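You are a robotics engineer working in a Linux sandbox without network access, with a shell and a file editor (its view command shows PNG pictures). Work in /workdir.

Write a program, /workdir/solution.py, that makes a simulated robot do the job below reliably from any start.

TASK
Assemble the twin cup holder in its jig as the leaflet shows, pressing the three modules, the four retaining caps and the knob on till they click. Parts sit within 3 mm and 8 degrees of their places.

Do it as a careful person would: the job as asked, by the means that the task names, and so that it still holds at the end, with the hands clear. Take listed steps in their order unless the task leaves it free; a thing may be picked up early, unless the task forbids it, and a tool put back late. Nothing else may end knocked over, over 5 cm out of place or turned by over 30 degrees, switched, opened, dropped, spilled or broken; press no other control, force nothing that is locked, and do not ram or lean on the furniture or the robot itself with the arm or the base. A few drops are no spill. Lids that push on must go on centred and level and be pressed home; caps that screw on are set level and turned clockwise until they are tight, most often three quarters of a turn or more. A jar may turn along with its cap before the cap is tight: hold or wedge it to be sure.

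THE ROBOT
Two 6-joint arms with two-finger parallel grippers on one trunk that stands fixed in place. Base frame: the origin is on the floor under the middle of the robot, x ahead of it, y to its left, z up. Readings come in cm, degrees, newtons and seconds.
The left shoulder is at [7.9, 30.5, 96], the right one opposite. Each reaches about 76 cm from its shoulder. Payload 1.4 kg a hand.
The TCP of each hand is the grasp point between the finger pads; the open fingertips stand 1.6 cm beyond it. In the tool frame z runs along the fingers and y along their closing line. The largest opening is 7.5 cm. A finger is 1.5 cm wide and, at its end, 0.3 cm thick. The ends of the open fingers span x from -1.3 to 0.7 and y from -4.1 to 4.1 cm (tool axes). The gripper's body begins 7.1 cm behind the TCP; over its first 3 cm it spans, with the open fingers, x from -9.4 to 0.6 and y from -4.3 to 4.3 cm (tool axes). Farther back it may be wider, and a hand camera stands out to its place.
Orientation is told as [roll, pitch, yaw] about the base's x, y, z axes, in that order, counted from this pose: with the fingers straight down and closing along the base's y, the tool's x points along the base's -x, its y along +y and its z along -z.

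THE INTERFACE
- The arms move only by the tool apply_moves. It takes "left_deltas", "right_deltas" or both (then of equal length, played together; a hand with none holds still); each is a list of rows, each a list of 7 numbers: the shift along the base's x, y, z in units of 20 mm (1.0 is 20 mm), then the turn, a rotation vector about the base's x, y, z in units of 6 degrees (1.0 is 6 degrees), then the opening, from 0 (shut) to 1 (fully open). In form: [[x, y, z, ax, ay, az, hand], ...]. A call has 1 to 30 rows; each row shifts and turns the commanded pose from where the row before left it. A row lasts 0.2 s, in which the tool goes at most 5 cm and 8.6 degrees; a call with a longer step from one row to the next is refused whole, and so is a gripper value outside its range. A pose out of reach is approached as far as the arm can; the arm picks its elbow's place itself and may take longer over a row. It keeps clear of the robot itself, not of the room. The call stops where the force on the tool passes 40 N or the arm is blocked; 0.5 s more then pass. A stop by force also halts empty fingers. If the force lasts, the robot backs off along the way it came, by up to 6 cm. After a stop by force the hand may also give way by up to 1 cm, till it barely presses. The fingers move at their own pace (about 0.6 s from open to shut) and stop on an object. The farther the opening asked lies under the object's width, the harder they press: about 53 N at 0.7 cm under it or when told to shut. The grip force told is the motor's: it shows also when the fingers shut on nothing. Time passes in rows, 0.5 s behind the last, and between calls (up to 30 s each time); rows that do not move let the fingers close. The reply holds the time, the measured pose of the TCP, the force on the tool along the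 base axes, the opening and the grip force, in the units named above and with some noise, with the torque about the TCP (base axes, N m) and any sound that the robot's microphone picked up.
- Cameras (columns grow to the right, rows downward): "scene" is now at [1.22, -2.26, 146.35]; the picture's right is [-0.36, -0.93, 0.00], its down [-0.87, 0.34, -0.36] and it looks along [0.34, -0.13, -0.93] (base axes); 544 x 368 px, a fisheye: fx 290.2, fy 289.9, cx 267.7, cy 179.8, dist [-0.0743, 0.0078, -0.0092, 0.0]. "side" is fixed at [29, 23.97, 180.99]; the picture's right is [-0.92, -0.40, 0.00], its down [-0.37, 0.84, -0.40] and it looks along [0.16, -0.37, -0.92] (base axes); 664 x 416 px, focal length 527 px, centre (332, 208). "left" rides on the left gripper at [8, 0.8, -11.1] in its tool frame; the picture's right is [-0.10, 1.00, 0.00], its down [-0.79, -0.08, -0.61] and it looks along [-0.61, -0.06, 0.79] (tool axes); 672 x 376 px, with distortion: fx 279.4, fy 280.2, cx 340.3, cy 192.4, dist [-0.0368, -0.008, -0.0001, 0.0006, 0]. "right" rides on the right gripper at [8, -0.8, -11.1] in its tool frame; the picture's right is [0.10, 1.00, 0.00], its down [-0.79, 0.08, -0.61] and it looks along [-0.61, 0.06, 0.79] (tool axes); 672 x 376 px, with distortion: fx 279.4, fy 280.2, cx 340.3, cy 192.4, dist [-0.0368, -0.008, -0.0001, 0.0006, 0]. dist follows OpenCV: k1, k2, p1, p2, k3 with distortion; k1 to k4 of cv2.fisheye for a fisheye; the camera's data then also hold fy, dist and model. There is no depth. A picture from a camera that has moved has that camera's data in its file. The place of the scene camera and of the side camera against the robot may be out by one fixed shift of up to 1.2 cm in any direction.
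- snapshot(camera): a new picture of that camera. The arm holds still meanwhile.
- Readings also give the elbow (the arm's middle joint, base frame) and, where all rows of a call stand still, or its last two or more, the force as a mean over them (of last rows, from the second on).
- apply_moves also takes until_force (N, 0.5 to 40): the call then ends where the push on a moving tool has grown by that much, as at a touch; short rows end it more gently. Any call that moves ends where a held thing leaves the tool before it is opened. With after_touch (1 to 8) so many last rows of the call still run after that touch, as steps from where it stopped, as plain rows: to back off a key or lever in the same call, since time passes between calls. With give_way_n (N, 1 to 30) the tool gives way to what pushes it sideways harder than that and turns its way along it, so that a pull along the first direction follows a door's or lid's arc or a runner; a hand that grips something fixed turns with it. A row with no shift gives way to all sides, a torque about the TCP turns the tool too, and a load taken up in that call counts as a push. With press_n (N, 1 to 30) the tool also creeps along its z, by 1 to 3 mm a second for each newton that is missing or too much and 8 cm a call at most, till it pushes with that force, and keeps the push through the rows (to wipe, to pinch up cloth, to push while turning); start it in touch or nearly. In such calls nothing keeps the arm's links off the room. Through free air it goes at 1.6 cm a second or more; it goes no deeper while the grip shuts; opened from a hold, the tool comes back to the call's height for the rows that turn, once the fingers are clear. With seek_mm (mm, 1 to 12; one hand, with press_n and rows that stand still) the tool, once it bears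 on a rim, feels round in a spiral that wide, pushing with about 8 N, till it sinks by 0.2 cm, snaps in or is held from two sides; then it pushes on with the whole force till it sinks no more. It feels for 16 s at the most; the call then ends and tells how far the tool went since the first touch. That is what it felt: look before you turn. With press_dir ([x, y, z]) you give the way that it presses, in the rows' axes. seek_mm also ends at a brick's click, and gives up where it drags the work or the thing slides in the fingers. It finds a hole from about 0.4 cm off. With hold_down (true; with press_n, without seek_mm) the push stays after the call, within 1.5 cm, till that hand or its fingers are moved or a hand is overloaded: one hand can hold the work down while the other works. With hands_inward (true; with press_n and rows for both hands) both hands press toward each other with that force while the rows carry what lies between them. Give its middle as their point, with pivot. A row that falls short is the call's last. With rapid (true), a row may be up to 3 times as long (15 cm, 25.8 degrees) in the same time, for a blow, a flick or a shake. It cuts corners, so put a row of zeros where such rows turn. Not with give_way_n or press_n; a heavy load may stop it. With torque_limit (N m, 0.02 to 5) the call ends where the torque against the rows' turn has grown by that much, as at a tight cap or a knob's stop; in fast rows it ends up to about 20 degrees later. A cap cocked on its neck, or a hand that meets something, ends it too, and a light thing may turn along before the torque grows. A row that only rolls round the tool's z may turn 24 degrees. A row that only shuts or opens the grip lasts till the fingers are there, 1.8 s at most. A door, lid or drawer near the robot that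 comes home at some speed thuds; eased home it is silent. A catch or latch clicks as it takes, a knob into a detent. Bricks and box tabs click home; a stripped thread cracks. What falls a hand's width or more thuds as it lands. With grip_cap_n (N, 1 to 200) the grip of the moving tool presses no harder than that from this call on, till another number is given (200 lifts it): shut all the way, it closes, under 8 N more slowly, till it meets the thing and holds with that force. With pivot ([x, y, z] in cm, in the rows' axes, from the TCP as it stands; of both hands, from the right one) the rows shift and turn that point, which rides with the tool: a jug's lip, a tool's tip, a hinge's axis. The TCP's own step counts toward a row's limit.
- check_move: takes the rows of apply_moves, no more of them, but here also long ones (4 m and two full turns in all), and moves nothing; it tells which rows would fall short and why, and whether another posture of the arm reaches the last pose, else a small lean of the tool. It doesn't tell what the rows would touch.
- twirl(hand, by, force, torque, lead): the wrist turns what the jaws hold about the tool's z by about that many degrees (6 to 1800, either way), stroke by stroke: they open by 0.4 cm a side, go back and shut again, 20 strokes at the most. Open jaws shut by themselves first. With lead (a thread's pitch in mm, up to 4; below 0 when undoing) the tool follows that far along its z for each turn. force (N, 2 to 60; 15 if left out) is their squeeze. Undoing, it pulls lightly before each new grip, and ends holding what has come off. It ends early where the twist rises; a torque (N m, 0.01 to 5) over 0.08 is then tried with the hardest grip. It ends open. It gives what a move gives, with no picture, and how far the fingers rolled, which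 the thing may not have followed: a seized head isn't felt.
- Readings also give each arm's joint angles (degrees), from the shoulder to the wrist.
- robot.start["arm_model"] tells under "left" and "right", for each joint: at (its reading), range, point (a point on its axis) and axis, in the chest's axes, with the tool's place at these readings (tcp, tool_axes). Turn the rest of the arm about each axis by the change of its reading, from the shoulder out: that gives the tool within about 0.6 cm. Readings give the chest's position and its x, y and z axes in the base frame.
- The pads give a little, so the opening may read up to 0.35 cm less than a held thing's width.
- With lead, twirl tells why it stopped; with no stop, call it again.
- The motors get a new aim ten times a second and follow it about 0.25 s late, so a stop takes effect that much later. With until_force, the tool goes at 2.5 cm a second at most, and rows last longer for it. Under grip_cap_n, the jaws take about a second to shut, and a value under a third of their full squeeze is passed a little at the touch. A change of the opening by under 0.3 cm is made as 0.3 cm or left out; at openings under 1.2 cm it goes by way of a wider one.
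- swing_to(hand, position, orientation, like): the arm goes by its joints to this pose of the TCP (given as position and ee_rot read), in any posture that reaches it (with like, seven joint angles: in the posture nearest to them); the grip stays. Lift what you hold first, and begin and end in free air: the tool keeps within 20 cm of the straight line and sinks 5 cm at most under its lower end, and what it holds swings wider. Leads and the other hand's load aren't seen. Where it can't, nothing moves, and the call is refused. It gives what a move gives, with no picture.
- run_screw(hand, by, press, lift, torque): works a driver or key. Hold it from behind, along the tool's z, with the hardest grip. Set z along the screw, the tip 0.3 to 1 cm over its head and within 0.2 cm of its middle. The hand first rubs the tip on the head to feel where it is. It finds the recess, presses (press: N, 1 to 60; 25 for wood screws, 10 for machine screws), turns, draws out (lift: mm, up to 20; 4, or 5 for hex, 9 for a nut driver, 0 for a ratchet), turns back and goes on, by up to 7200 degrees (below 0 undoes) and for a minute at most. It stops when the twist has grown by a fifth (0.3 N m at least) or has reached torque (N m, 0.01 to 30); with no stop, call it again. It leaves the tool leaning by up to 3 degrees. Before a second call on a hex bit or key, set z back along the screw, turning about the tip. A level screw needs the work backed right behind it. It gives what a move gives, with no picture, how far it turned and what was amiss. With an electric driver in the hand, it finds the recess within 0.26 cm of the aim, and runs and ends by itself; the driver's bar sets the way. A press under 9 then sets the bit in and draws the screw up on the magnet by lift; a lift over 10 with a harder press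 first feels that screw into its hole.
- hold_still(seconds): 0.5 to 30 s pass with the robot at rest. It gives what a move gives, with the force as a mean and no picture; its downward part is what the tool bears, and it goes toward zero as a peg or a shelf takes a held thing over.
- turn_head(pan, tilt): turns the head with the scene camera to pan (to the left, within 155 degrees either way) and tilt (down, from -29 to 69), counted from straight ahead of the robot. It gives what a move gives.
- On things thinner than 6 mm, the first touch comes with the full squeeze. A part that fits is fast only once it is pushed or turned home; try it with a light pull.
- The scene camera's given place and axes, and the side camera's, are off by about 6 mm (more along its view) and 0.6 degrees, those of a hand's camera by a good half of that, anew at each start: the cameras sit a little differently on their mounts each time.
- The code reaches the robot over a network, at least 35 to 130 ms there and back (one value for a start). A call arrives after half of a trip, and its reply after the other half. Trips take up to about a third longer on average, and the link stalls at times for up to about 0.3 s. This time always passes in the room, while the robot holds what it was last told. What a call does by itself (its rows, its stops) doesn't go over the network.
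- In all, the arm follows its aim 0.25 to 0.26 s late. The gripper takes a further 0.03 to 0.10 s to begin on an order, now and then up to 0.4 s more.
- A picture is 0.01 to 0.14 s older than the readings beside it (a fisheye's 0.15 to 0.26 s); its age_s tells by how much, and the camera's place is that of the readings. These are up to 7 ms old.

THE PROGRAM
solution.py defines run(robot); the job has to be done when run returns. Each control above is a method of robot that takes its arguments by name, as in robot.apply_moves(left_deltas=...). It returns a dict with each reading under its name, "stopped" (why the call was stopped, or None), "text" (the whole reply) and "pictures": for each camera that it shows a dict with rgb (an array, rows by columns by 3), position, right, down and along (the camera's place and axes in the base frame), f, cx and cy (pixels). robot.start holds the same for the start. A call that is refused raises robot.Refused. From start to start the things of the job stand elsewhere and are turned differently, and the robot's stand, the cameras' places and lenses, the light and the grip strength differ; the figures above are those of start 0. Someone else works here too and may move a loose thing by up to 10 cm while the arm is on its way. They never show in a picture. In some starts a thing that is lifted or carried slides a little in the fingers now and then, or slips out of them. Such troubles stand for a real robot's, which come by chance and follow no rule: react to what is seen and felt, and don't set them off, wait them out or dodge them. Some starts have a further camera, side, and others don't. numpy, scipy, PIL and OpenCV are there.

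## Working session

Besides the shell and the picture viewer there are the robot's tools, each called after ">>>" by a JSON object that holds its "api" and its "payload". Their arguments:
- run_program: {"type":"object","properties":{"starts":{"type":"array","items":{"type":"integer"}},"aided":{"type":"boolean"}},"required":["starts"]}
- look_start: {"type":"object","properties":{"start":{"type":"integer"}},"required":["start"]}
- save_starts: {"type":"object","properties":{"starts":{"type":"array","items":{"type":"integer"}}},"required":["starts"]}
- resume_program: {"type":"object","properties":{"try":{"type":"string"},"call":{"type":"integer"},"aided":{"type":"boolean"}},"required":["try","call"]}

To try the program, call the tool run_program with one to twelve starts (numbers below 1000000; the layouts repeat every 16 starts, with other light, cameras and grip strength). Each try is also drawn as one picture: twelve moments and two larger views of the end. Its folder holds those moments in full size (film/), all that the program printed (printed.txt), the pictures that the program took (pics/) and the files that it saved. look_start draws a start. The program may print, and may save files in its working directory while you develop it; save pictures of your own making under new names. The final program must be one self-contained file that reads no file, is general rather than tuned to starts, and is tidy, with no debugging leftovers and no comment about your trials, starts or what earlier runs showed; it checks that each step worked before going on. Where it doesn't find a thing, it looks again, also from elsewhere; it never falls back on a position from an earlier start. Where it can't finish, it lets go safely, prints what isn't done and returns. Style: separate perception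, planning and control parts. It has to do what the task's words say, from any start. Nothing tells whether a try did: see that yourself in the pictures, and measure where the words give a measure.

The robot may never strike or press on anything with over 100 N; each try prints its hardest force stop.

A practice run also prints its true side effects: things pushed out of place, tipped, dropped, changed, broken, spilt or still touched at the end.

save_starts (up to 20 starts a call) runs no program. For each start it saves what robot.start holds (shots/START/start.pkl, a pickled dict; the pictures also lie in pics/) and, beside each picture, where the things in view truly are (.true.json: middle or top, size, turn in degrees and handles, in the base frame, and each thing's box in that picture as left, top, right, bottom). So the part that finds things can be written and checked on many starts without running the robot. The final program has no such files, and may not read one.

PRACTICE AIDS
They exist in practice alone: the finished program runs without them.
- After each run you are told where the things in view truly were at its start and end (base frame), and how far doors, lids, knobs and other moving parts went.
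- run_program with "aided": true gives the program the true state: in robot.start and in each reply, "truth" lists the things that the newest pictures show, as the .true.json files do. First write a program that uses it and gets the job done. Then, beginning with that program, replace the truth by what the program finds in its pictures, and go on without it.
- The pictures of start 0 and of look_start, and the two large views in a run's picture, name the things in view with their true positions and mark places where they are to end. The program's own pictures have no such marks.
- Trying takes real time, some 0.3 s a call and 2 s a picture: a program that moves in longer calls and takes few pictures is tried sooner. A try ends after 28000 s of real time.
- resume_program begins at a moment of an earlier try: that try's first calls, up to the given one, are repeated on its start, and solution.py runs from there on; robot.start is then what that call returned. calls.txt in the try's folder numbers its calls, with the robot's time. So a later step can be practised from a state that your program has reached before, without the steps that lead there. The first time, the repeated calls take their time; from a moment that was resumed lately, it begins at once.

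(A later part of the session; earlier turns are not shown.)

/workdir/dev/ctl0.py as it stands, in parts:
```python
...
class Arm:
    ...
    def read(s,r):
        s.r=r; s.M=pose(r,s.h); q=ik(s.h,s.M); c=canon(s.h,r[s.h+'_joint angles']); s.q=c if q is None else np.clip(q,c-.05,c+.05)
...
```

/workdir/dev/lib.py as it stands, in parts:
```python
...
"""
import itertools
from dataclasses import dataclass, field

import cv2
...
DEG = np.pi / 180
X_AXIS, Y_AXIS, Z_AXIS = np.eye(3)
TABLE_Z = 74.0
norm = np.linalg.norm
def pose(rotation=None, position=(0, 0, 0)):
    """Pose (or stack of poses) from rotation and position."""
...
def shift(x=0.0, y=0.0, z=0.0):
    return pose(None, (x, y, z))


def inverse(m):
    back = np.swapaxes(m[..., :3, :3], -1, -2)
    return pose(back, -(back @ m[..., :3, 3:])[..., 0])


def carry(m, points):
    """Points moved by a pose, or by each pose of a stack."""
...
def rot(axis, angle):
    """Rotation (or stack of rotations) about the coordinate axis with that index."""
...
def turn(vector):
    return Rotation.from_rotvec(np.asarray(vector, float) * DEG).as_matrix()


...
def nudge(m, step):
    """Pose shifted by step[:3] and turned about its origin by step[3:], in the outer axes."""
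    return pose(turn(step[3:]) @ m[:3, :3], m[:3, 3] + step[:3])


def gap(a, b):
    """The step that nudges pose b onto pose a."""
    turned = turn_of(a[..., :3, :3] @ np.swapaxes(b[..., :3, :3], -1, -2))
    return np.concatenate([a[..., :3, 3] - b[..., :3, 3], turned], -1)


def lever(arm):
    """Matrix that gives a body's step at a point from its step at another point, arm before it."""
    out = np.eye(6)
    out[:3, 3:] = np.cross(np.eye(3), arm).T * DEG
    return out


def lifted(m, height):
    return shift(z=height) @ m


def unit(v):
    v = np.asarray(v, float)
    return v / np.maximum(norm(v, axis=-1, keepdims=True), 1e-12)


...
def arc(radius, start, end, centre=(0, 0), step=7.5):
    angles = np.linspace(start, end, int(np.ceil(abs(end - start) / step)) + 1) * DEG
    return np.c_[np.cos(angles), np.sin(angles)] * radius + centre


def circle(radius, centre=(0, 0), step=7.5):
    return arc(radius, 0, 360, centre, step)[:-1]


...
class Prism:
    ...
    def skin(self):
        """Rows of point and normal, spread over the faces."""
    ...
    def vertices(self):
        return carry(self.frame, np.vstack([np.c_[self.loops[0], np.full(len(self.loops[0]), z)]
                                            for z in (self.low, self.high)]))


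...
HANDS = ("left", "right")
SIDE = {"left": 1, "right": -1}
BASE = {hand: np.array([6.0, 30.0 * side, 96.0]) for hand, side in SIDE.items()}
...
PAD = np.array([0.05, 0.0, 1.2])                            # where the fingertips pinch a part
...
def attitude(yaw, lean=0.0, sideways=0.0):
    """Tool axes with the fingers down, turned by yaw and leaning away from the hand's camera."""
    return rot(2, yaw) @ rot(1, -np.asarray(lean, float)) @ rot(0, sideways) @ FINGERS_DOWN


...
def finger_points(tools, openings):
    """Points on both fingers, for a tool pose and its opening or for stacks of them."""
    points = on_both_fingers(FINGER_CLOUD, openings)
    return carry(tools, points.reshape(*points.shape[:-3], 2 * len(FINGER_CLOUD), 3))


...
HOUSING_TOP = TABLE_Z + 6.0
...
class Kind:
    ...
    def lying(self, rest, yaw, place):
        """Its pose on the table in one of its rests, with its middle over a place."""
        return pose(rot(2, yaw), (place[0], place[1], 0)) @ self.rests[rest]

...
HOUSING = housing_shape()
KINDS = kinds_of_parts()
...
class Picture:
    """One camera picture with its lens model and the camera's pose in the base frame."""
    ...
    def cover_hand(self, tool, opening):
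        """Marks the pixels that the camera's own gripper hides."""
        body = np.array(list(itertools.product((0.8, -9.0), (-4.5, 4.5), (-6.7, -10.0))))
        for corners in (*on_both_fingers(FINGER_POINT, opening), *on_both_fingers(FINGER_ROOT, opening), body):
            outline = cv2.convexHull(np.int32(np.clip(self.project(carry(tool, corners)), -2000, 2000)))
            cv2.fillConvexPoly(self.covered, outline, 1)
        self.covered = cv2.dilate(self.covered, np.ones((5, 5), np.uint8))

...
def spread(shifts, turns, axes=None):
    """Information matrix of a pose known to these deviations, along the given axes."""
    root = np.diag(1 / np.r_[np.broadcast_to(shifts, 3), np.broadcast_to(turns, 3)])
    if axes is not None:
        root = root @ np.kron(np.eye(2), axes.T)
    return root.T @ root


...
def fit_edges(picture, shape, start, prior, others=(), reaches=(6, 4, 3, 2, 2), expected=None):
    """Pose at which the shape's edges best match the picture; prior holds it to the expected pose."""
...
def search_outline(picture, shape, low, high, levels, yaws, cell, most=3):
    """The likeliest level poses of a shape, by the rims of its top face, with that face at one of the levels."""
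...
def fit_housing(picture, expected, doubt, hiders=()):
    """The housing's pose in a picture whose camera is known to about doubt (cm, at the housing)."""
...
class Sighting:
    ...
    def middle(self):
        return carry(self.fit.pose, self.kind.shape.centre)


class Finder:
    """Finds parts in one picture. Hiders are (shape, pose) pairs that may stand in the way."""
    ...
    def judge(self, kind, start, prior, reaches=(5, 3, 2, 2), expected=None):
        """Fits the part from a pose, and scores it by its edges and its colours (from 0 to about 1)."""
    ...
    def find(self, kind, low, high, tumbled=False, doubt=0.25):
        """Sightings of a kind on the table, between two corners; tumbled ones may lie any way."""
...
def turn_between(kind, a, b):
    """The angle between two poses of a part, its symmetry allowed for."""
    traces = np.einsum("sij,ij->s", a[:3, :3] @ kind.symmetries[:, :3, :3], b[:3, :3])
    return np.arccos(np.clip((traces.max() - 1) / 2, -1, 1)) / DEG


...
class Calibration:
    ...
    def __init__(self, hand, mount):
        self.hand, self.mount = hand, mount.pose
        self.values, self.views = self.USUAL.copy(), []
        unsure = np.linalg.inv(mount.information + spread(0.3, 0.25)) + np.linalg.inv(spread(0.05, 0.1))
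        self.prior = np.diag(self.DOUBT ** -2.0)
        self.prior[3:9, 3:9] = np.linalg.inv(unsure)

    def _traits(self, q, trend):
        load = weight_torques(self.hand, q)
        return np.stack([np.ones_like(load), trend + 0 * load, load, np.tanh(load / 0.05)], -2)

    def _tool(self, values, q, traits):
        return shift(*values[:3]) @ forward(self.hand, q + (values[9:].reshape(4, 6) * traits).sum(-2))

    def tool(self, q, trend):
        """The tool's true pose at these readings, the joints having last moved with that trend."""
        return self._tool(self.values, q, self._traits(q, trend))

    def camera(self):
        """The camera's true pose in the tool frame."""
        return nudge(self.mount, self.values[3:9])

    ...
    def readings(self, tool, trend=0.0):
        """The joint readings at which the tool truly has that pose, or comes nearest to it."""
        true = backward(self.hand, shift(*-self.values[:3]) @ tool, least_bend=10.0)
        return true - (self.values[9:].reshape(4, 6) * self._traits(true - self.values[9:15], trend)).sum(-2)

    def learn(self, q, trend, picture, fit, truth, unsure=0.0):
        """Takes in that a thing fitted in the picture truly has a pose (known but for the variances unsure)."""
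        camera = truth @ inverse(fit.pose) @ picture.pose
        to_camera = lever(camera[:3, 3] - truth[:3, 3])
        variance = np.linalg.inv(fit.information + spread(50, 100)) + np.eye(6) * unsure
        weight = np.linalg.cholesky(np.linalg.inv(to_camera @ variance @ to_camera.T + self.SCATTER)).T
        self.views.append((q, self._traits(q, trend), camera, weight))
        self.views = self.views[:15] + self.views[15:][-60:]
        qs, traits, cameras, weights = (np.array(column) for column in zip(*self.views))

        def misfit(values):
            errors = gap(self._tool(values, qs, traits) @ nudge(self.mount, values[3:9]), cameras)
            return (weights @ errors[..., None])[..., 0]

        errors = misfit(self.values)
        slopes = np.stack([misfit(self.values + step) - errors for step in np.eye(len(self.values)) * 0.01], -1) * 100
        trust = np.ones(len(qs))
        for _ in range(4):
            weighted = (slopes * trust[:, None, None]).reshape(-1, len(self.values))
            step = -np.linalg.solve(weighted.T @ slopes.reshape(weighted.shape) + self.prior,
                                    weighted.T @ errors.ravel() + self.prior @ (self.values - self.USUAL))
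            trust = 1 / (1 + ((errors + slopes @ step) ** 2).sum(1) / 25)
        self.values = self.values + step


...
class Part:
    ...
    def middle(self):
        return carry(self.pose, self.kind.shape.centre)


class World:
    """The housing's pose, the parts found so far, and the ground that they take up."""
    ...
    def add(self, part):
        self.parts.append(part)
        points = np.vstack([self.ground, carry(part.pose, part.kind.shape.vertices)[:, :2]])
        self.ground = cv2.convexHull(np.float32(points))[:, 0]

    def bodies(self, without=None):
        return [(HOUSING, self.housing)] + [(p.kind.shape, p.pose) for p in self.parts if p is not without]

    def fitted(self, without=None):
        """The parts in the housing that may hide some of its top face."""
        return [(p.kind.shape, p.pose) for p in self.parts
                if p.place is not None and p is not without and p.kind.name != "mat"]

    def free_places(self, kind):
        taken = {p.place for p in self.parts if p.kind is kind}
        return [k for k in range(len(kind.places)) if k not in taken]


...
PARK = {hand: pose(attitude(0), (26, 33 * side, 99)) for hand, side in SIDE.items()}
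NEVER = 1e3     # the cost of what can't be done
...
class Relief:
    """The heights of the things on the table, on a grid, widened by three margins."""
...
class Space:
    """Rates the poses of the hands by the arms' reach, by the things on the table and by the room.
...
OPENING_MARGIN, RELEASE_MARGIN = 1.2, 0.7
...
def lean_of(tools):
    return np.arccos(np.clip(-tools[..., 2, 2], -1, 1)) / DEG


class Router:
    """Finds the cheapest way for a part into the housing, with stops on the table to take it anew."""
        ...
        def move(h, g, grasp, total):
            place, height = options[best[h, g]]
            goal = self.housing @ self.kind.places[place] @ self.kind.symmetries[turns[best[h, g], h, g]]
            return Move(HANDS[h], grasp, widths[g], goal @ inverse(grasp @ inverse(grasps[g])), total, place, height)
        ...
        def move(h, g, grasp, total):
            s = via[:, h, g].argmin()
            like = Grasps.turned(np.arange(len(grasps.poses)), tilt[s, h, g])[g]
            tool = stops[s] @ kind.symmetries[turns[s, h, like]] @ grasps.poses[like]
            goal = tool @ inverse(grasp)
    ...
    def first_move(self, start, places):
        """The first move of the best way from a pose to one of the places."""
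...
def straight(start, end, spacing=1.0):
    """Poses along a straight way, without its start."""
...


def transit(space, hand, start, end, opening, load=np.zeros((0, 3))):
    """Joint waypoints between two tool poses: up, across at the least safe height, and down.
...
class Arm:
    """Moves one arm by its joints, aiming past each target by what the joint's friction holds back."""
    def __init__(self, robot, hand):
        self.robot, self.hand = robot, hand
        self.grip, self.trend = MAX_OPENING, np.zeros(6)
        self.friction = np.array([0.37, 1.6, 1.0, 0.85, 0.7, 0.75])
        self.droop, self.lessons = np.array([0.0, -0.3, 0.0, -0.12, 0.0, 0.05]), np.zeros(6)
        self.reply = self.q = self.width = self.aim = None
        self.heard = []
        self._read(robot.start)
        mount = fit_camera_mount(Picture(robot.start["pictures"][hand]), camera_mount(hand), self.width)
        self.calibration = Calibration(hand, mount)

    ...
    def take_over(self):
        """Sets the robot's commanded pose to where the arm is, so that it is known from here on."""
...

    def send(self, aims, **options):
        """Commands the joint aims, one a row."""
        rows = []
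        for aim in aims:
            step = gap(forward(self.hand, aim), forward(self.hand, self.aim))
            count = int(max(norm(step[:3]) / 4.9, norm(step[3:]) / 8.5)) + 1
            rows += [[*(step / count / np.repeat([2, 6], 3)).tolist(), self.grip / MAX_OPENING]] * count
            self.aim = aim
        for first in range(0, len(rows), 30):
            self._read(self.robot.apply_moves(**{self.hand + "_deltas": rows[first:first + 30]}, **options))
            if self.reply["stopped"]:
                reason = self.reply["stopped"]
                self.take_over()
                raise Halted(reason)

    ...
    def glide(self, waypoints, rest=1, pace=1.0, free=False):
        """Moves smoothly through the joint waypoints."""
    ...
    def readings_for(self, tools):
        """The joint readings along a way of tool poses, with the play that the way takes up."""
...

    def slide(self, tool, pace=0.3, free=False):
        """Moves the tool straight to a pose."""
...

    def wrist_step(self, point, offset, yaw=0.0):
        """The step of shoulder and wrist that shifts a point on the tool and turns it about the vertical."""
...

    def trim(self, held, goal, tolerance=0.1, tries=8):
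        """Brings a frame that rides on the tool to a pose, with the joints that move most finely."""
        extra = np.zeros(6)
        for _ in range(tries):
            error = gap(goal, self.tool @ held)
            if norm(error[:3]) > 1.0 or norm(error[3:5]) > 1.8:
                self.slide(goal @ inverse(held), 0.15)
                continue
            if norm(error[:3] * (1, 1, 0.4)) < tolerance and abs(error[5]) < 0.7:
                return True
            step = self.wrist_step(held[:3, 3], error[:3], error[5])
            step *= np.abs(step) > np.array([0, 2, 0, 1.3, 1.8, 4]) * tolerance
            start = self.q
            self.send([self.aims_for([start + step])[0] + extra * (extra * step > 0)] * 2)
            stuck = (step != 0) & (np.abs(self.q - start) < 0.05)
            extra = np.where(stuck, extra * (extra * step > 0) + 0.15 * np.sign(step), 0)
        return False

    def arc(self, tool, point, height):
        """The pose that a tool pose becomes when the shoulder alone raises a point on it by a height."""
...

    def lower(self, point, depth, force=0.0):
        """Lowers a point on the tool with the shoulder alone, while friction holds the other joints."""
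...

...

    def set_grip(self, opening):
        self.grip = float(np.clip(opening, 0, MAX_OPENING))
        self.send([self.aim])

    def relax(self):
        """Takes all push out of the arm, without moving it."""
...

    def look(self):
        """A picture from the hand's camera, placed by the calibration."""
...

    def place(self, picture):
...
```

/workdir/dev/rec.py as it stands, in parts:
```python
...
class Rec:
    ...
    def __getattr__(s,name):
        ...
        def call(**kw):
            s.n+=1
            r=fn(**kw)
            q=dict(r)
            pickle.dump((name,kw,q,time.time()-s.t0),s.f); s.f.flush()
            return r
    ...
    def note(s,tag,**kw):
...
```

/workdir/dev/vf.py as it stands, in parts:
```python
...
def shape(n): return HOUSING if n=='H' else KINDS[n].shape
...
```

```bash
cd /workdir/dev
cat > build.py <<'E'
import sys,glob,re
src=''.join(open(f).read() for f in sorted(glob.glob('/workdir/dev/src/*.py')))
src=src.replace("import itertools\n","import itertools\nimport sys; sys.path.insert(0,'/workdir/dev'); from dbg import log, dump  #dbg\n",1)
open('/workdir/dev/lib.py','w').write(src)
if len(sys.argv)>1:
    if sys.argv[1]=='final': src=''.join(l for l in src.splitlines(True) if '#dbg' not in l); extra=''
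    elif sys.argv[1]=='debug': extra='\n'+open('/workdir/dev/exp_debug.py').read()
    else: extra='\n'+open(f'/workdir/dev/{sys.argv[1]}.py').read()
    open('/workdir/solution.py','w').write(src.rstrip('\n')+'\n'+extra)
E
cat > dbg.py <<'E'
import numpy as np, re
ROBOT=[None]; F=[None]
def fmt(x):
    if isinstance(x,(float,np.floating)): return f'{x:.2f}'
    if isinstance(x,np.ndarray): return '['+' '.join(f'{v:.2f}' for v in x.ravel())+']'
    return str(x)
def log(*a):
    if ROBOT[0] is None: return
    if F[0] is None: F[0]=open('out.txt','a')
    print(f'{ROBOT[0].t:.0f}',re.sub(r'(?<![\d.])(-?)0\.',r'\1.',' '.join(map(fmt,a))),file=F[0],flush=True)
N=[0]
def dump(tag,p,*bodies):
    if ROBOT[0] is None: return ''
    ROBOT[0].note('fit',what=tag,pose=p.pose,covered=np.packbits(p.covered),bodies=list(bodies)); N[0]+=1
    return f'#{N[0]-1}'
E
python - <<'E'
s=open('rec.py').read()
s=s.replace("s.n=0","s.n=0; s.t=0\n        import dbg; dbg.ROBOT[0]=s").replace("            q=dict(r)\n","            q=dict(r); s.t=r.get('t',s.t)\n")
open('rec.py','w').write(s)
p='src/50_calibration.py'; s=open(p).read()
s=s.replace('''        self.values, self.views = self.USUAL.copy(), []
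''','''        self.values, self.views = self.USUAL.copy(), []
        self.local = np.eye(4)      # a last correction, good near the posture of the latest view
''')
s=s.replace("return self._tool(self.values, q, self._traits(q, trend))","return self.local @ self._tool(self.values, q, self._traits(q, trend))")
s=s.replace("shift(*-self.values[:3]) @ tool, least_bend=10.0)","shift(*-self.values[:3]) @ inverse(self.local) @ tool, least_bend=10.0)")
s=s.replace('''        self.values = self.values + step
''','''        self.values, self.local = self.values + step, np.eye(4)
        seen = self.tool(q, trend) @ self.camera() @ inverse(camera) @ truth
        known = np.linalg.inv(variance)
        left = np.linalg.solve(known + spread(0.2, 0.2), known @ gap(seen, truth))
        self.local = truth @ inverse(nudge(truth, left))
''')
open(p,'w').write(s)
p='src/70_arm.py'; s=open(p).read()
s=s.replace("if norm(error[:3] * (1, 1, 0.4)) < tolerance and abs(error[5]) < 0.7:","if np.abs(error[:3] * (1, 1, 0.4)).max() < tolerance and abs(error[5]) < 0.7:")
s=s.replace("np.array([0, 2, 0, 1.3, 1.8, 4]) * tolerance","np.array([0, 1.6, 0, 1.2, 1.6, 0]) * tolerance + (0, 0, 0, 0, 0, 0.4)")
s=s.replace('''            stuck = (step''','''            log('    trim', step[[1, 3, 4, 5]], self.q - start)  #dbg
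            stuck = (step''')
s=s.replace('''            if self.reply["stopped"]:''','''            self.clicks += "click" in self.reply["text"]
            for line in self.reply["text"].split("\\n")[22:]: log('  TEXT', line)  #dbg
            if self.reply["stopped"]:''').replace("        self.heard = []\n","        self.clicks = 0\n")
s=s.replace('''    def set_grip(self''','''    def stir(self, point, radius, force, yaw=0.0):
        """Rubs a point on the tool round in a widening circle with the wrist, while it presses down."""
        angles = np.arange(1, 17) * 45.0 + self.random.uniform(0, 360)
        sizes = np.interp(np.arange(16), (0, 10, 14, 15), (0.4, 1, 1, 0))
        steps = [self.wrist_step(point, rot(2, angle) @ X_AXIS * radius * size, yaw * size * np.sin(0.6 * angle * DEG))
                 for angle, size in zip(angles, sizes)]
        targets = self.q + np.array(steps) * (0, 0, 0, 1, 1, 1) + np.outer(np.arange(1, 17), np.eye(6)[1]) * 0.025
        self.push(targets, [-force * Z_AXIS] * len(targets), point)

    def set_grip(self''').replace("        self.clicks = 0\n","        self.clicks, self.random = 0, np.random.default_rng(0)\n")
open(p,'w').write(s)
E
python -c "
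import rec
L=rec.load('/workdir/runs/014_start0')
t=[r['text'] for n,kw,r,_ in L if n=='apply_moves'][5]; print(len(t.split('\n')), t.split('\n')[-4:]); print([k for k in [r for n,kw,r,_ in L if n=='apply_moves'][5]])"
cat > src/57_watch.py <<'E'
# ======================================================================================
# Perception: looking with a hand's camera
# ======================================================================================

@dataclass
class Hold:
    """A part in a hand, and its pose in the tool frame."""
    arm: "Arm"
    part: Part
    pose: np.ndarray
    width: float

    @property
    def now(self):
        return self.arm.tool @ self.pose


def most_like(kind, found, expected):
    """Of the poses that are alike for the part, the one nearest to the expected pose."""
    if not kind.folds:
        swing = np.cross(expected[:3, 2], found[:3, 2])
        return pose(turn(unit(swing) * np.arctan2(norm(swing), expected[:3, 2] @ found[:3, 2]) / DEG)
                    @ expected[:3, :3], found[:3, 3]) if expected[:3, 2] @ found[:3, 2] > -0.9 else found
    alike = found @ kind.symmetries
    return alike[np.einsum("sij,ij->s", alike[:, :3, :3], expected[:3, :3]).argmax()]


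class Watcher:
    """Keeps the world, the holds and the calibrations in step with what the hands' cameras show."""

    def __init__(self, world):
        self.world = world

    def anchor(self, arm, picture, hiders=(), without=None, doubt=0.3):
        """Places the arm and its picture against the housing, or against the bezel once that covers it."""
        world = self.world
        cover = [p for p in world.parts if p.kind.name == "bezel" and p.place is not None and p is not without]
        hiders = list(hiders) + [body for body in world.fitted(without) if body[0] is not KINDS["bezel"].shape]
        if cover:
            truth = cover[0].pose
            fit = fit_edges(picture, cover[0].kind.shape, truth, spread(0.6, 1.0), hiders)
        else:
            truth, fit = world.housing, fit_housing(picture, world.housing, doubt, hiders)
        log('  anchor', dump('anchor', picture, ('bezel' if cover else 'H', fit.pose)), fit.support, fit.count, gap(fit.pose, truth))  #dbg
        if fit.support < (0.45 if cover else 0.65) or fit.count < 100:
            return False
        arm.calibration.learn(arm.q, arm.trend, picture, fit, truth)
        arm.place(picture)
        return True

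    def in_hand(self, hold, picture, loose=1.0, hiders=()):
        """Refines a hold. One view tells little of the depth, so that is kept as it was."""
        tool, kind = hold.arm.tool, hold.part.kind
        flat_sides = kind.folds and not kind.flat
        turns = (0.3, 3, 0.3) if flat_sides else (2, 3, 2)
        pinch = carry(tool, PAD)
        about_pinch = lever(pinch - hold.now[:3, 3])
        prior = spread(np.array([0.15, 0.03, 0.15]) * loose, np.array(turns) * loose, tool[:3, :3])
        ray = np.r_[unit(pinch - picture.pose[:3, 3]), 0, 0, 0]
        prior = about_pinch.T @ (prior + np.outer(ray, ray) / 0.02 ** 2) @ about_pinch
        sighting = Finder(picture, hiders).judge(kind, hold.now, prior, (8, 5, 3, 2, 2) if kind.flat else (6, 4, 3, 2, 2))
        found = inverse(tool) @ most_like(kind, sighting.fit.pose, hold.now)
        log('  held', dump('held', picture, (kind.name, sighting.fit.pose)), sighting.score, sighting.fit.support, sighting.fit.count, gap(found, hold.pose))  #dbg
        if sighting.fit.support > 0.35:
            hold.pose = found
        return sighting

    def over_housing(self, hold, loose=0.5):
        """Looks at the held part and the housing together."""
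        picture = hold.arm.look()
        anchored = self.anchor(hold.arm, picture, [(hold.part.kind.shape, hold.now)], hold.part)
        self.in_hand(hold, picture, loose, [(HOUSING, self.world.housing)])
        return anchored

    def on_table(self, arm, part, wide=False):
        """The best sighting of a part that should lie below the hand."""
        picture = arm.look()
        finder, kind = Finder(picture, self.world.bodies(part)), part.kind
        best = finder.on_table(kind, [part.pose])
        if wide or best.score < 0.6:
            reach = 2.5 + kind.shape.radius * kind.flat
            found = [s for s in finder.find(kind, part.middle[:2] - reach, part.middle[:2] + reach)
                     if norm(s.middle - part.middle) < 3]
            best = max([best, *found], key=lambda s: s.score)
        log('  locate', kind.name, dump('locate', picture, (kind.name, best.fit.pose)), best.score, best.margin, gap(most_like(kind, best.fit.pose, part.pose), part.pose))  #dbg
        return best

    def in_place(self, arm, part, place):
        """The sighting of a part in the housing, and its step from its place."""
        picture, kind = arm.look(), part.kind
        self.anchor(arm, picture, [(kind.shape, part.pose)], part)
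        goal = most_like(kind, self.world.housing @ kind.places[place], part.pose)
        finder = Finder(picture, [(HOUSING, self.world.housing), *self.world.fitted(part)])
        prior = spread((0.15, 0.15, 0.5), (2, 2, 3)) if kind.flat else spread((0.04, 0.04, 0.5), 1.0)
        best = max((finder.judge(kind, lifted(goal, height), prior, (4, 3, 2, 2))
                    for height in np.arange(0, min(kind.entry, 1.7) + 0.1, 0.4)), key=lambda s: s.fit.support)
        step = gap(most_like(kind, best.fit.pose, goal), goal)
        log('  placed', dump('placed', picture, (kind.name, best.fit.pose)), best.score, best.fit.support, best.fit.count, step)  #dbg
        return best, step


E
cat > src/80_fit.py <<'E'
# ======================================================================================
# Control: fitting a held part
# ======================================================================================

DOWN = -Z_AXIS


class Fitter:
    """Brings a held part into its place. The arm is soft, so the housing's walls can guide the part."""

    TILT, INSET = 7.0, 0.25

    def __init__(self, hold, move, watcher):
        self.hold, self.arm, self.kind, self.watcher = hold, hold.arm, hold.part.kind, watcher
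        self.goal, self.release = move.goal, move.release
        self.mouth = lifted(self.goal, self.kind.entry)

    def offset(self, point=(0, 0, 0)):
        """Where a point of the part is, in the part's axes, from where it is as the part enters."""
        return carry(inverse(self.mouth) @ self.hold.now, point) - point

    def hover(self, landing, point, height, tolerance):
        """Brings the part to where the shoulder alone will lower it to a pose."""
        held = self.hold.pose @ shift(*point)
        start = self.arm.arc(landing @ inverse(self.hold.pose), held[:3, 3], height) @ held
        return self.arm.trim(held, start, tolerance)

    def touch(self, point, depth, force=1.0):
        """Lowers the part till a point of it is so deep, or till it rests on something."""
        on_tool = carry(self.hold.pose, point)
        self.arm.lower(on_tool, self.offset(point)[2] + depth, force)
        if self.offset(point)[2] > 0.05 - depth / 2:
            self.arm.lower(on_tool, self.offset(point)[2] + depth, force + 1.2)

    def sink(self, force):
        """Pushes the part straight down to where it is let go."""
        arm, now = self.arm, self.hold.now
        end = lifted(self.goal, self.release - 0.1)
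        tools = straight(now, end, 0.45) @ inverse(self.hold.pose)
        arm.push(arm.readings_for(tools), [force * DOWN] * len(tools), self.hold.pose[:3, 3])

    def corner_first(self, signs):
        """Dips one corner of the tilted part into the pocket, slides it against the walls and rights it."""
        arm, way = self.arm, np.r_[signs, 0.0]
        body = self.kind.shape.prisms[0]
        corner = way * (body.vertices().max(0) - body.bevel / 2)

        def at(height, share, inset=0.0):
            return (self.mouth @ shift(*(corner - way * inset + height * Z_AXIS))
                    @ pose(turn(np.cross(Z_AXIS, way) * self.TILT * share)) @ shift(*-corner))

        self.hover(at(-0.1, 1, self.INSET), corner, 0.55, 0.12)
        log(' hover', self.offset(corner) * (*signs, 1))  #dbg
        self.touch(corner, 0.15)
        inside = -self.offset(corner)[:2] * signs
        log(' touch', self.offset(corner) * (*signs, 1))  #dbg
        if inside.min() < 0.03 or inside.max() > 0.55:
            return False
        point, push = carry(self.hold.pose, corner), self.mouth[:3, :3] @ unit(way)
        step = arm.wrist_step(point, self.mouth[:3, :2] @ (signs * (inside + 0.03)) + 0.1 * DOWN) * (0, 1, 0, 1, 1, 0)
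        step[1] = max(step[1], 0.05)
        arm.push([arm.q + step] * 4, np.outer((1.5, 1.5, 2, 3), DOWN) + np.outer((1, 2, 2.3, 2.3), push), point, 0)
        depth = self.offset(corner)[2]
        log(' bias', self.offset(corner) * (*signs, 1))  #dbg
        if (self.offset(corner)[:2] * signs).max() > 0.7:
            return False
        poses = [at(depth - lower, share) for lower, share in zip((0.03, 0.08, 0.15, 0.25, 0.4), (0.8, 0.6, 0.4, 0.2, 0))]
        arm.push(arm.readings_for(np.array(poses) @ inverse(self.hold.pose)),
                 3 * DOWN + np.outer((2.3, 2.3, 2, 1.5, 0.5), push), point, 0)
        log(' right', self.offset())  #dbg
        self.sink(3.0)
        log(' sunk', self.offset())  #dbg
        return self.offset()[2] < -0.6

    def level(self, tolerance, deep, yaw=0.0):
        """Lowers the level part, and stirs it if it comes to rest too high."""
        origin = np.zeros(3)
        self.hover(self.mouth, origin, 0.35, tolerance)
        log(' hover', self.offset())  #dbg
        self.touch(origin, deep + 0.1)
        log(' touch', self.offset())  #dbg
        for radius in (0.15, 0.25):
            if self.offset()[2] > -deep:
                self.arm.stir(self.hold.pose[:3, 3], radius, 1.5, yaw)
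                log(' stir', self.offset())  #dbg
        return self.offset()[2] < -deep

    def press(self, forces=(10, 18, 26, 33)):
        """Presses the held part down, harder and harder, till it clicks."""
        arm, before = self.arm, self.arm.clicks
        last = 3.0
        for force in forces:
            start = arm.q if last == 3.0 else start
            step = arm.wrist_step(self.hold.pose[:3, 3], 0.1 * DOWN) * np.eye(6)[1]
            arm.push([start + step] * 3, np.outer(np.linspace(last, force, 4)[1:], DOWN), self.hold.pose[:3, 3], 1)
            last = force
            log(' press', force, self.offset(), arm.reply[arm.hand + '_wrist_force'], arm.clicks - before)  #dbg
            if arm.clicks > before:
                break
        arm.push([start] * 3, np.outer((0.6, 0.3, 0.0), last * DOWN), self.hold.pose[:3, 3], 0)
        arm.relax()
        return arm.clicks > before


E
cat > xh.py <<'E'
# ---- experiment harness (development only)
import time,pickle,traceback,os,rec
START=int(os.getcwd().split('start')[-1].split('_')[0]) if 'start' in os.getcwd() else 0
def kind_of(n):
    for k in ('knob','mat','ring','finger','bezel','charger','lamp','dimmer','cap'):
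        if k in n: return 'grip finger' if k=='finger' else k
def startup(robot,hands=HANDS,views=4):
    arms={h:Arm(robot,h) for h in HANDS}; first={}
    for h,a in arms.items():
        p=Picture(robot.start['pictures'][h]); a.place(p); p.cover_hand(a.tool,a.width)
        F=search_outline(p,HOUSING,(25,-55),(80,40),HOUSING_TOP+np.array([-2,0,2]),np.arange(-110,-69,4),.3)
        f=max((fit_housing(p,w,1.5) for v,w in F[:2]),key=lambda f:f.support); first[h]=(p,f)
    H=pickle.load(open('/workdir/dev/lay.pkl','rb'))[START%16][0].copy(); H[2,3]=HOUSING_TOP
    for h,a in arms.items():
        p,f=first[h]
        if f.support>.7:
            for k in range(2): a.calibration.views=[]; a.calibration.learn(a.q,a.trend,p,f,H)
        a.calibration.local=np.eye(4); a.take_over(); a.grip=3.; a.glide([a.calibration.readings(PARK[h])])
    robot.note('H',H=H); world=World(H); W=Watcher(world)
    for h in hands:
        a=arms[h]; az=-SIDE[h]*22
        for yaw,lean,x,y,z in [(0,15,0,0,11),(65,10,-6,0,8),(-20,35,5,3,8),(-70,10,0,-2,8),(10,-10,0,-3,9)][:views]:
            a.calibration.local=np.eye(4); a.glide([a.calibration.readings(pose(attitude(az+yaw,lean),carry(H,[x,y,z])))],free=True); W.anchor(a,a.look(),doubt=1.)
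        a.calibration.local=np.eye(4); a.glide([a.calibration.readings(pose(attitude(0,15),(44,20*SIDE[h],96))),a.calibration.readings(PARK[h])])
    for k,c,yaw,size in pickle.load(open('/workdir/dev/lay.pkl','rb'))[START%16][1]:
        K=KINDS[kind_of(k)]; world.add(Part(K,K.lying(1 if K.name in('dimmer','lamp','charger') else 0,yaw,c)))
    return arms,world,W
def space_of(arms,world,part=None):
    return Space(Relief(world.bodies(part)),np.vstack([world.ground,world.housing[:2,3]+circle(20,step=30)]),{h:a.calibration for h,a in arms.items()})
def travel(arms,world,a,T,hold=None,opening=None):
    load=np.zeros((0,3)) if hold is None else carry(hold.pose,hold.part.kind.shape.skin[::5])
    if opening is not None: a.grip=opening
    a.calibration.local=np.eye(4)
    a.glide(transit(space_of(arms,world,hold and hold.part),a.hand,a.tool,T,max(a.width,a.grip),load),free=True)
def on_floor(K,w):
    rest=int(np.argmin([w[2,:3]@d for d in K.downs])); R=w[:3,:3]@K.rests[rest][:3,:3].T
    if not K.folds and abs(w[2,2])<.5:
        v=w[:3,2]; u=K.rests[len(K.rests)-1][:3,2]; return K.lying(len(K.rests)-1,(np.arctan2(v[1],v[0])-np.arctan2(u[1],u[0]))/DEG,carry(w,K.shape.centre))
    down=-w[2,:3]; axes=np.vstack([np.eye(3),-np.eye(3)]); d=axes[np.argmax(axes@down)]; v=w[:3,:3]@d; s=np.cross(v,-Z_AXIS)
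    c=carry(w,K.shape.centre); R=turn(unit(s)*np.arcsin(min(1,norm(s)))/DEG)@w[:3,:3]; w=pose(R,c-R@K.shape.centre)
    return lifted(w,TABLE_Z-carry(w,K.shape.vertices)[:,2].min())
def pick(arms,world,W,part,places,wide=True):
    K=part.kind
    for tries in range(3):
        t0=time.process_time(); m=Router(K,space_of(arms,world,part),world.ground,world.housing).first_move(part.pose,places)
        if m.cost>=NEVER: log('no plan'); return None,None
        a=arms[m.hand]; old=part.pose; log('plan',K.name,m.hand,'lean',round(lean_of(part.pose@m.grasp)),round(lean_of(m.goal@m.grasp)),'cost',float(m.cost),'place',m.place,m.release,'pad',carry(m.grasp,PAD),'cpu',time.process_time()-t0)
        for o in arms.values():
            if o is not a and norm(o.tool[:3,3]-PARK[o.hand][:3,3])>4: travel(arms,world,o,PARK[o.hand])
        T=part.pose@m.grasp; up=max(4.5,carry(part.pose,K.shape.vertices)[:,2].max()-TABLE_Z+3)
        travel(arms,world,a,lifted(T,up),opening=m.width+OPENING_MARGIN)
        s=W.on_table(a,part,wide and tries==0); part.pose=on_floor(K,most_like(K,s.fit.pose,old)); g=gap(part.pose,old)
        if norm(g[:3])<1.5 and norm(g[3:])<12: break
    T=part.pose@m.grasp; P=shift(*PAD)
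    a.slide(lifted(T,1.8)); a.trim(P,lifted(T,1.8)@P,.2); a.slide(T,.15); log(' at',gap(T@P,a.tool@P))
    if K.flat: a.lower(PAD,max(a.tool[2,3]-T[2,3],0)+.1,.7); log(' low',gap(T@P,a.tool@P))
    held=inverse(a.tool)@part.pose; nominal=inverse(m.grasp); R=held[:3,:3]
    a.set_grip(0); log(' grip',a.width,m.width,gap(T@P,a.tool@P))
    pinch=carry(inverse(held),PAD); ax=m.grasp[:3,1]; pinch=pinch-ax*((pinch-carry(m.grasp,PAD))@ax); s=np.cross(R@ax,Y_AXIS); R=turn(unit(s)*np.arcsin(norm(s))/DEG)@R
    hold=Hold(a,part,pose(R,PAD-R@pinch),a.width)
    a.slide(lifted(a.tool,4),.4); W.in_hand(hold,a.look(),1.5)
    return hold,m
def release(hold,up=4.5):
    a=hold.arm; a.relax(); hold.part.pose=hold.now; a.set_grip(hold.width+.1+RELEASE_MARGIN); a.slide(lifted(a.tool,up),.3)
def do_part(arms,world,W,part):
    K=part.kind; H=world.housing
    for n in range(4):
        hold,m=pick(arms,world,W,part,world.free_places(K),n==0)
        if hold is None: return
        a=hold.arm
        if m.place is not None: break
        T=m.goal@inverse(hold.pose); travel(arms,world,a,lifted(T,2.),hold); a.slide(T,.15); a.lower(hold.pose[:3,3],hold.now[2,3]-m.goal[2,3]+.1,.5); log(' set',gap(hold.now,m.goal)); release(hold); part.pose=on_floor(K,part.pose)
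    travel(arms,world,a,lifted(m.goal,K.entry+.9)@inverse(hold.pose),hold); F=Fitter(hold,m,W)
    for attempt in range(4):
        W.over_housing(hold)
        if K.name in('grip finger','lamp','dimmer','charger'): ok=F.corner_first(np.array([-1,(1,-1)[attempt%2]]))
        else: ok=F.level({'mat':.15,'ring':.08,'bezel':.06}.get(K.name,.06),{'mat':.6,'ring':.3,'bezel':.5}.get(K.name,.3),.5*(K.name=='bezel'))
        log('ATTEMPT',K.name,attempt,ok)
        if ok: break
        a.relax(); W.over_housing(hold); log(' seen',F.offset()); a.slide(lifted(m.goal,K.entry+.9)@inverse(hold.pose),.2)
    if K.flat and K.name!='ring' or K.name in('cap','knob'): F.sink(2.); log(' sunk',F.offset())
    if K.clicks and ok:
        a.relax(); W.over_housing(hold); log(' seen',F.offset())
        if m.release or K.name in ('lamp','dimmer'):
            a.set_grip(hold.width+.6); low=finger_points(a.tool,a.width)[:,2].min(); top=HOUSING_TOP+K.places[m.place][2,3]+K.shape.prisms[0].high
            a.slide(lifted(a.tool,max(0,top-.35-low)),.15); a.set_grip(0); log(' regrip',a.width); hold.pose=inverse(a.tool)@lifted(m.goal,.2)
        log('PRESS',F.press())
    release(hold); part.place=m.place; s,step=W.in_place(a,part,m.place); part.pose=nudge(m.goal,step)
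def do_kinds(robot,names,hands=('right',)):
    robot=rec.Rec(robot); arms,world,W=startup(robot,hands); done=set()
    for name in names:
        K=KINDS[name]; P=[p for p in world.parts if p.kind is K and p not in done]
        part=min(P,key=lambda p:min(abs(norm(p.middle[:2]-BASE[h][:2])-42) for h in hands)); done.add(part)
        try: do_part(arms,world,W,part)
        except Halted as e: log('HALTED',e); raise
E
cat > exp_pick.py <<'E'
exec(open('/workdir/dev/xh.py').read())
def run(robot):
    do_kinds(robot,{0:['dimmer','charger','ring','bezel','cap','knob'],10:['mat','mat','grip finger','grip finger','lamp','ring','cap']}[START%16])
E
python build.py exp_pick
```

```text
21 ["right joints allow a turn about the tool's z of: [50.0, -190.0]", 'chest position: [-0.0, 0.01, 96.0]', 'chest axes: [[1.0, 0.0, 0.0], [0.0, 1.0, 0.0], [0.0, 0.0, 1.0]]', 'head pan, tilt: [-21.2, 68.8]']
['stopped', 'text', 't', 'left_position', 'left_ee_rot', 'left_wrist_force', 'left_ft_torque', 'left_width', 'left_finger_force', 'left_joint angles', 'left_elbow', 'right_position', 'right_ee_rot', 'right_wrist_force', 'right_ft_torque', 'right_width', 'right_finger_force', 'right_joint angles', 'right_elbow', "right joints allow a turn about the tool's z of", 'chest position', 'chest axes', 'head pan, tilt', 'truth', 'pictures']
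```

```bash
cd /workdir/dev; sed -i 's/split("\\n")\[22:\]/split("\\n")[21:]/' src/70_arm.py; python build.py exp_pick; cat > o.sh <<'E'
#!/bin/bash
# o.sh RUN [exclude-pattern]
grep -v -E "    trim|${2:-anchor}" /workdir/runs/$1/out.txt | tr -s ' ' | cut -c1-${3:-130}
E
chmod +x o.sh
```

```text
(no output)
```

>>> {"api": "run_program", "payload": {"starts": [0,10], "aided": true}}

```text
start 0: the program crashed; ended at 71 s after 38 calls; force stops 1, the hardest at 40 N; side effects: ch switch is still touched; picture: runs/015_start0/film.png
truly, at the start (base frame, cm): blue well mat middle [41.3, 3.1, 74.4], turned 157.0 degrees; white light ring middle [59.1, 2.6, 74.4], turned 18.0 degrees; blue well mat middle [44.0, 15.5, 74.4], turned 63.0 degrees; white light ring middle [65.6, -39.3, 74.4], turned 86.0 degrees; orange grip finger middle [38.9, -21.6, 75.4], turned 28.0 degrees; orange grip finger middle [69.2, 7.1, 75.4], turned 62.0 degrees; orange grip finger middle [51.4, 11.9, 75.4], turned -92.0 degrees; orange grip finger middle [70.3, -1.2, 75.4], turned 152.0 degrees; orange grip finger middle [50.3, 7.5, 75.4], turned -14.0 degrees; orange grip finger middle [62.9, 13.5, 75.4], turned 179.0 degrees; black trim bezel middle [67.0, -17.5, 74.4], turned -90.0 degrees; black charger module middle [55.8, -44.2, 75.0], turned 15.0 degrees; yellow lamp module middle [47.7, -41.3, 74.7], turned -141.0 degrees; green dimmer module middle [38.2, -29.1, 74.9], turned -49.0 degrees; silver dimmer knob middle [35.8, -34.9, 74.7], turned -1.0 degrees; white retaining cap middle [35.6, -39.1, 74.6], turned 57.0 degrees
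truly, at the end (base frame, cm): blue well mat middle [41.3, 3.1, 74.4], turned 157.0 degrees; white light ring middle [59.1, 2.6, 74.4], turned 18.0 degrees; blue well mat middle [44.0, 15.5, 74.4], turned 63.0 degrees; white light ring middle [65.6, -39.3, 74.4], turned 86.0 degrees; orange grip finger middle [38.9, -21.6, 75.4], turned 28.0 degrees; orange grip finger middle [69.2, 7.1, 75.4], turned 62.0 degrees; orange grip finger middle [51.4, 11.9, 75.4], turned -92.0 degrees; orange grip finger middle [70.3, -1.2, 75.4], turned 152.0 degrees; orange grip finger middle [50.3, 7.5, 75.4], turned -14.0 degrees; orange grip finger middle [62.9, 13.5, 75.4], turned 179.0 degrees; black trim bezel middle [67.0, -17.5, 74.4], turned -90.0 degrees; black charger module middle [55.8, -44.2, 75.0], turned 15.0 degrees; yellow lamp module middle [47.7, -41.3, 74.7], turned -141.0 degrees; green dimmer module middle [55.5, -17.3, 82.5], turned 90.0 degrees; silver dimmer knob middle [35.8, -34.9, 74.7], turned -1.0 degrees; white retaining cap middle [35.6, -39.1, 74.6], turned 57.0 degrees
Traceback (most recent call last):
  File "solution.py", line 1862, in run
    do_kinds(robot,{0:['dimmer','charger','ring','bezel','cap','knob'],10:['mat','mat','grip finger','grip finger','lamp','ring','cap']}[START%16])
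    ~~~~~~~~^^^^^^^^^^^^^^^^^^^^^^^^^^^^^^^^^^^^^^^^^^^^^^^^^^^^^^^^^^^^^^^^^^^^^^^^^^^^^^^^^^^^^^^^^^^^^^^^^^^^^^^^^^^^^^^^^^^^^^^^^^^^^^^^^^^^^^^
  File "<string>", line 94, in do_kinds
  File "<string>", line 76, in do_part
  File "solution.py", line 1808, in corner_first
    self.hover(at(-0.1, 1, self.INSET), corner, 0.55, 0.12)
    ~~~~~~~~~~^^^^^^^^^^^^^^^^^^^^^^^^^^^^^^^^^^^^^^^^^^^^^
  File "solution.py", line 1782, in hover
    return self.arm.trim(held, start, tolerance)
           ~~~~~~~~~~~~~^^^^^^^^^^^^^^^^^^^^^^^^
  File "solution.py", line 1697, in trim
    self.slide(goal @ inverse(held), 0.15)
    ~~~~~~~~~~^^^^^^^^^^^^^^^^^^^^^^^^^^^^
  File "solution.py", line 1681, in slide
    self.glide(self.readings_for(straight(self.tool, tool)), 1, pace, free)
    ~~~~~~~~~~^^^^^^^^^^^^^^^^^^^^^^^^^^^^^^^^^^^^^^^^^^^^^^^^^^^^^^^^^^^^^
  File "solution.py", line 1671, in glide
    self.follow(np.stack([np.interp(places, marks, joint) for joint in path.T], 1), rest, free)
    ~~~~~~~~~~~^^^^^^^^^^^^^^^^^^^^^^^^^^^^^^^^^^^^^^^^^^^^^^^^^^^^^^^^^^^^^^^^^^^^^^^^^^^^^^^^
  File "solution.py", line 1649, in follow
    self.send(aims + aims[-1:] * rest)
    ~~~~~~~~~^^^^^^^^^^^^^^^^^^^^^^^^^
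  File "solution.py", line 1633, in send
    raise Halted(reason)
<run_path>.Halted: stopped in row 3 (right hand): the force on the tool passed its limit at 40 N (the readings are from after the stop); the commanded pose is now the measured one

start 10: the program ran to its end; ended at 453 s after 302 calls; force stops 0; side effects: none; picture: runs/015_start10/film.png
truly, at the start (base frame, cm): blue well mat middle [47.5, 2.4, 74.4], turned 110.0 degrees; white light ring middle [68.3, -4.7, 74.4], turned -99.0 degrees; blue well mat middle [57.3, -2.5, 74.4], turned -90.0 degrees; white light ring middle [71.4, -43.2, 74.4], turned -94.0 degrees; orange grip finger middle [39.7, 4.2, 75.4], turned -148.0 degrees; orange grip finger middle [42.1, -6.3, 75.4], turned 132.0 degrees; orange grip finger middle [65.4, 9.3, 75.4], turned -82.0 degrees; orange grip finger middle [36.3, -1.3, 75.4], turned 26.0 degrees; orange grip finger middle [50.5, 12.4, 75.4], turned 178.0 degrees; orange grip finger middle [35.2, 11.0, 75.4], turned -127.0 degrees; black trim bezel middle [68.7, -22.8, 74.4], turned -91.0 degrees; black charger module middle [46.7, -44.4, 75.0], turned 113.0 degrees; yellow lamp module middle [62.2, -40.2, 74.7], turned -171.0 degrees; green dimmer module middle [41.7, -50.8, 74.9], turned -10.0 degrees; silver dimmer knob middle [38.0, -41.1, 74.7], turned 168.0 degrees; white retaining cap middle [60.7, -55.3, 74.6], turned 118.0 degrees
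truly, at the end (base frame, cm): blue well mat middle [50.3, -16.7, 78.4], turned 106.0 degrees; white light ring middle [68.3, -4.7, 74.4], turned -99.0 degrees; blue well mat middle [50.3, -28.2, 75.3], turned -90.0 degrees; white light ring middle [50.5, -16.9, 80.4], turned -137.0 degrees; orange grip finger middle [39.7, 4.2, 75.4], turned -148.0 degrees; orange grip finger middle [50.4, -32.5, 79.3], turned -91.0 degrees; orange grip finger middle [65.4, 9.3, 75.4], turned -82.0 degrees; orange grip finger middle [50.6, -12.6, 79.3], turned 89.0 degrees; orange grip finger middle [50.5, 12.4, 75.4], turned 178.0 degrees; orange grip finger middle [35.2, 11.0, 75.4], turned -127.0 degrees; black trim bezel middle [68.7, -22.8, 74.4], turned -91.0 degrees; black charger module middle [46.7, -44.4, 75.0], turned 113.0 degrees; yellow lamp module middle [50.5, -22.5, 79.3], turned 88.0 degrees; green dimmer module middle [41.7, -50.8, 74.9], turned -10.0 degrees; silver dimmer knob middle [38.0, -41.1, 74.7], turned 168.0 degrees; white retaining cap middle [55.6, -14.8, 80.8], turned -168.0 degrees
```

```bash
cd /workdir/dev; ./o.sh 015_start0
```

```text
23 plan dimmer right lean 25 55 cost 8.98 place None .00 pad [.00 -.00 1.75] cpu .82
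27 locate dimmer #4 .89 .13 [.86 -.14 -.08 .24 -.53 -.34]
30 at [.26 -.07 -.01 .02 .02 -.11]
31 TEXT chest axes: [[1.0, .0, .0], [.0, 1.0, .0], [.0, .0, 1.0]]
31 TEXT head pan, tilt: [-21.2, 68.8]
31 grip 1.71 1.80 [.28 -.10 .02 -.11 .04 -.20]
33 held #5 .80 .80 90 [.06 .01 .04 -.19 .26 .57]
42 set [-.24 -.29 .02 -.88 .48 .50]
44 TEXT chest axes: [[1.0, .0, .0], [.0, 1.0, .0], [.0, .0, 1.0]]
44 TEXT head pan, tilt: [-21.2, 68.8]
47 plan dimmer right lean 10 10 cost .65 place 0 1.00 pad [.00 .00 1.75] cpu .04
51 locate dimmer #6 .21 1.00 [-.22 .00 .13 .39 .28 -.96]
56 at [.10 .06 .13 .13 -.10 -.26]
57 TEXT chest axes: [[1.0, .0, .0], [.0, 1.0, .0], [.0, .0, 1.0]]
57 TEXT head pan, tilt: [-21.2, 68.8]
57 grip 1.71 1.80 [.08 .06 .17 .19 -.03 -.25]
58 held #7 .06 .87 60 [.00 .02 .01 -.20 -.45 .10]
63 held #9 .06 .75 60 [.02 .01 .00 .01 .59 .01]
70 TEXT stops so far: 1, the hardest at 40 N
70 TEXT stopped in row 3 (right hand): the force on the tool passed its limit at 40 N (the readings are from after the stop); the 
71 HALTED stopped in row 3 (right hand): the force on the tool passed its limit at 40 N (the readings are from after the stop); th
```

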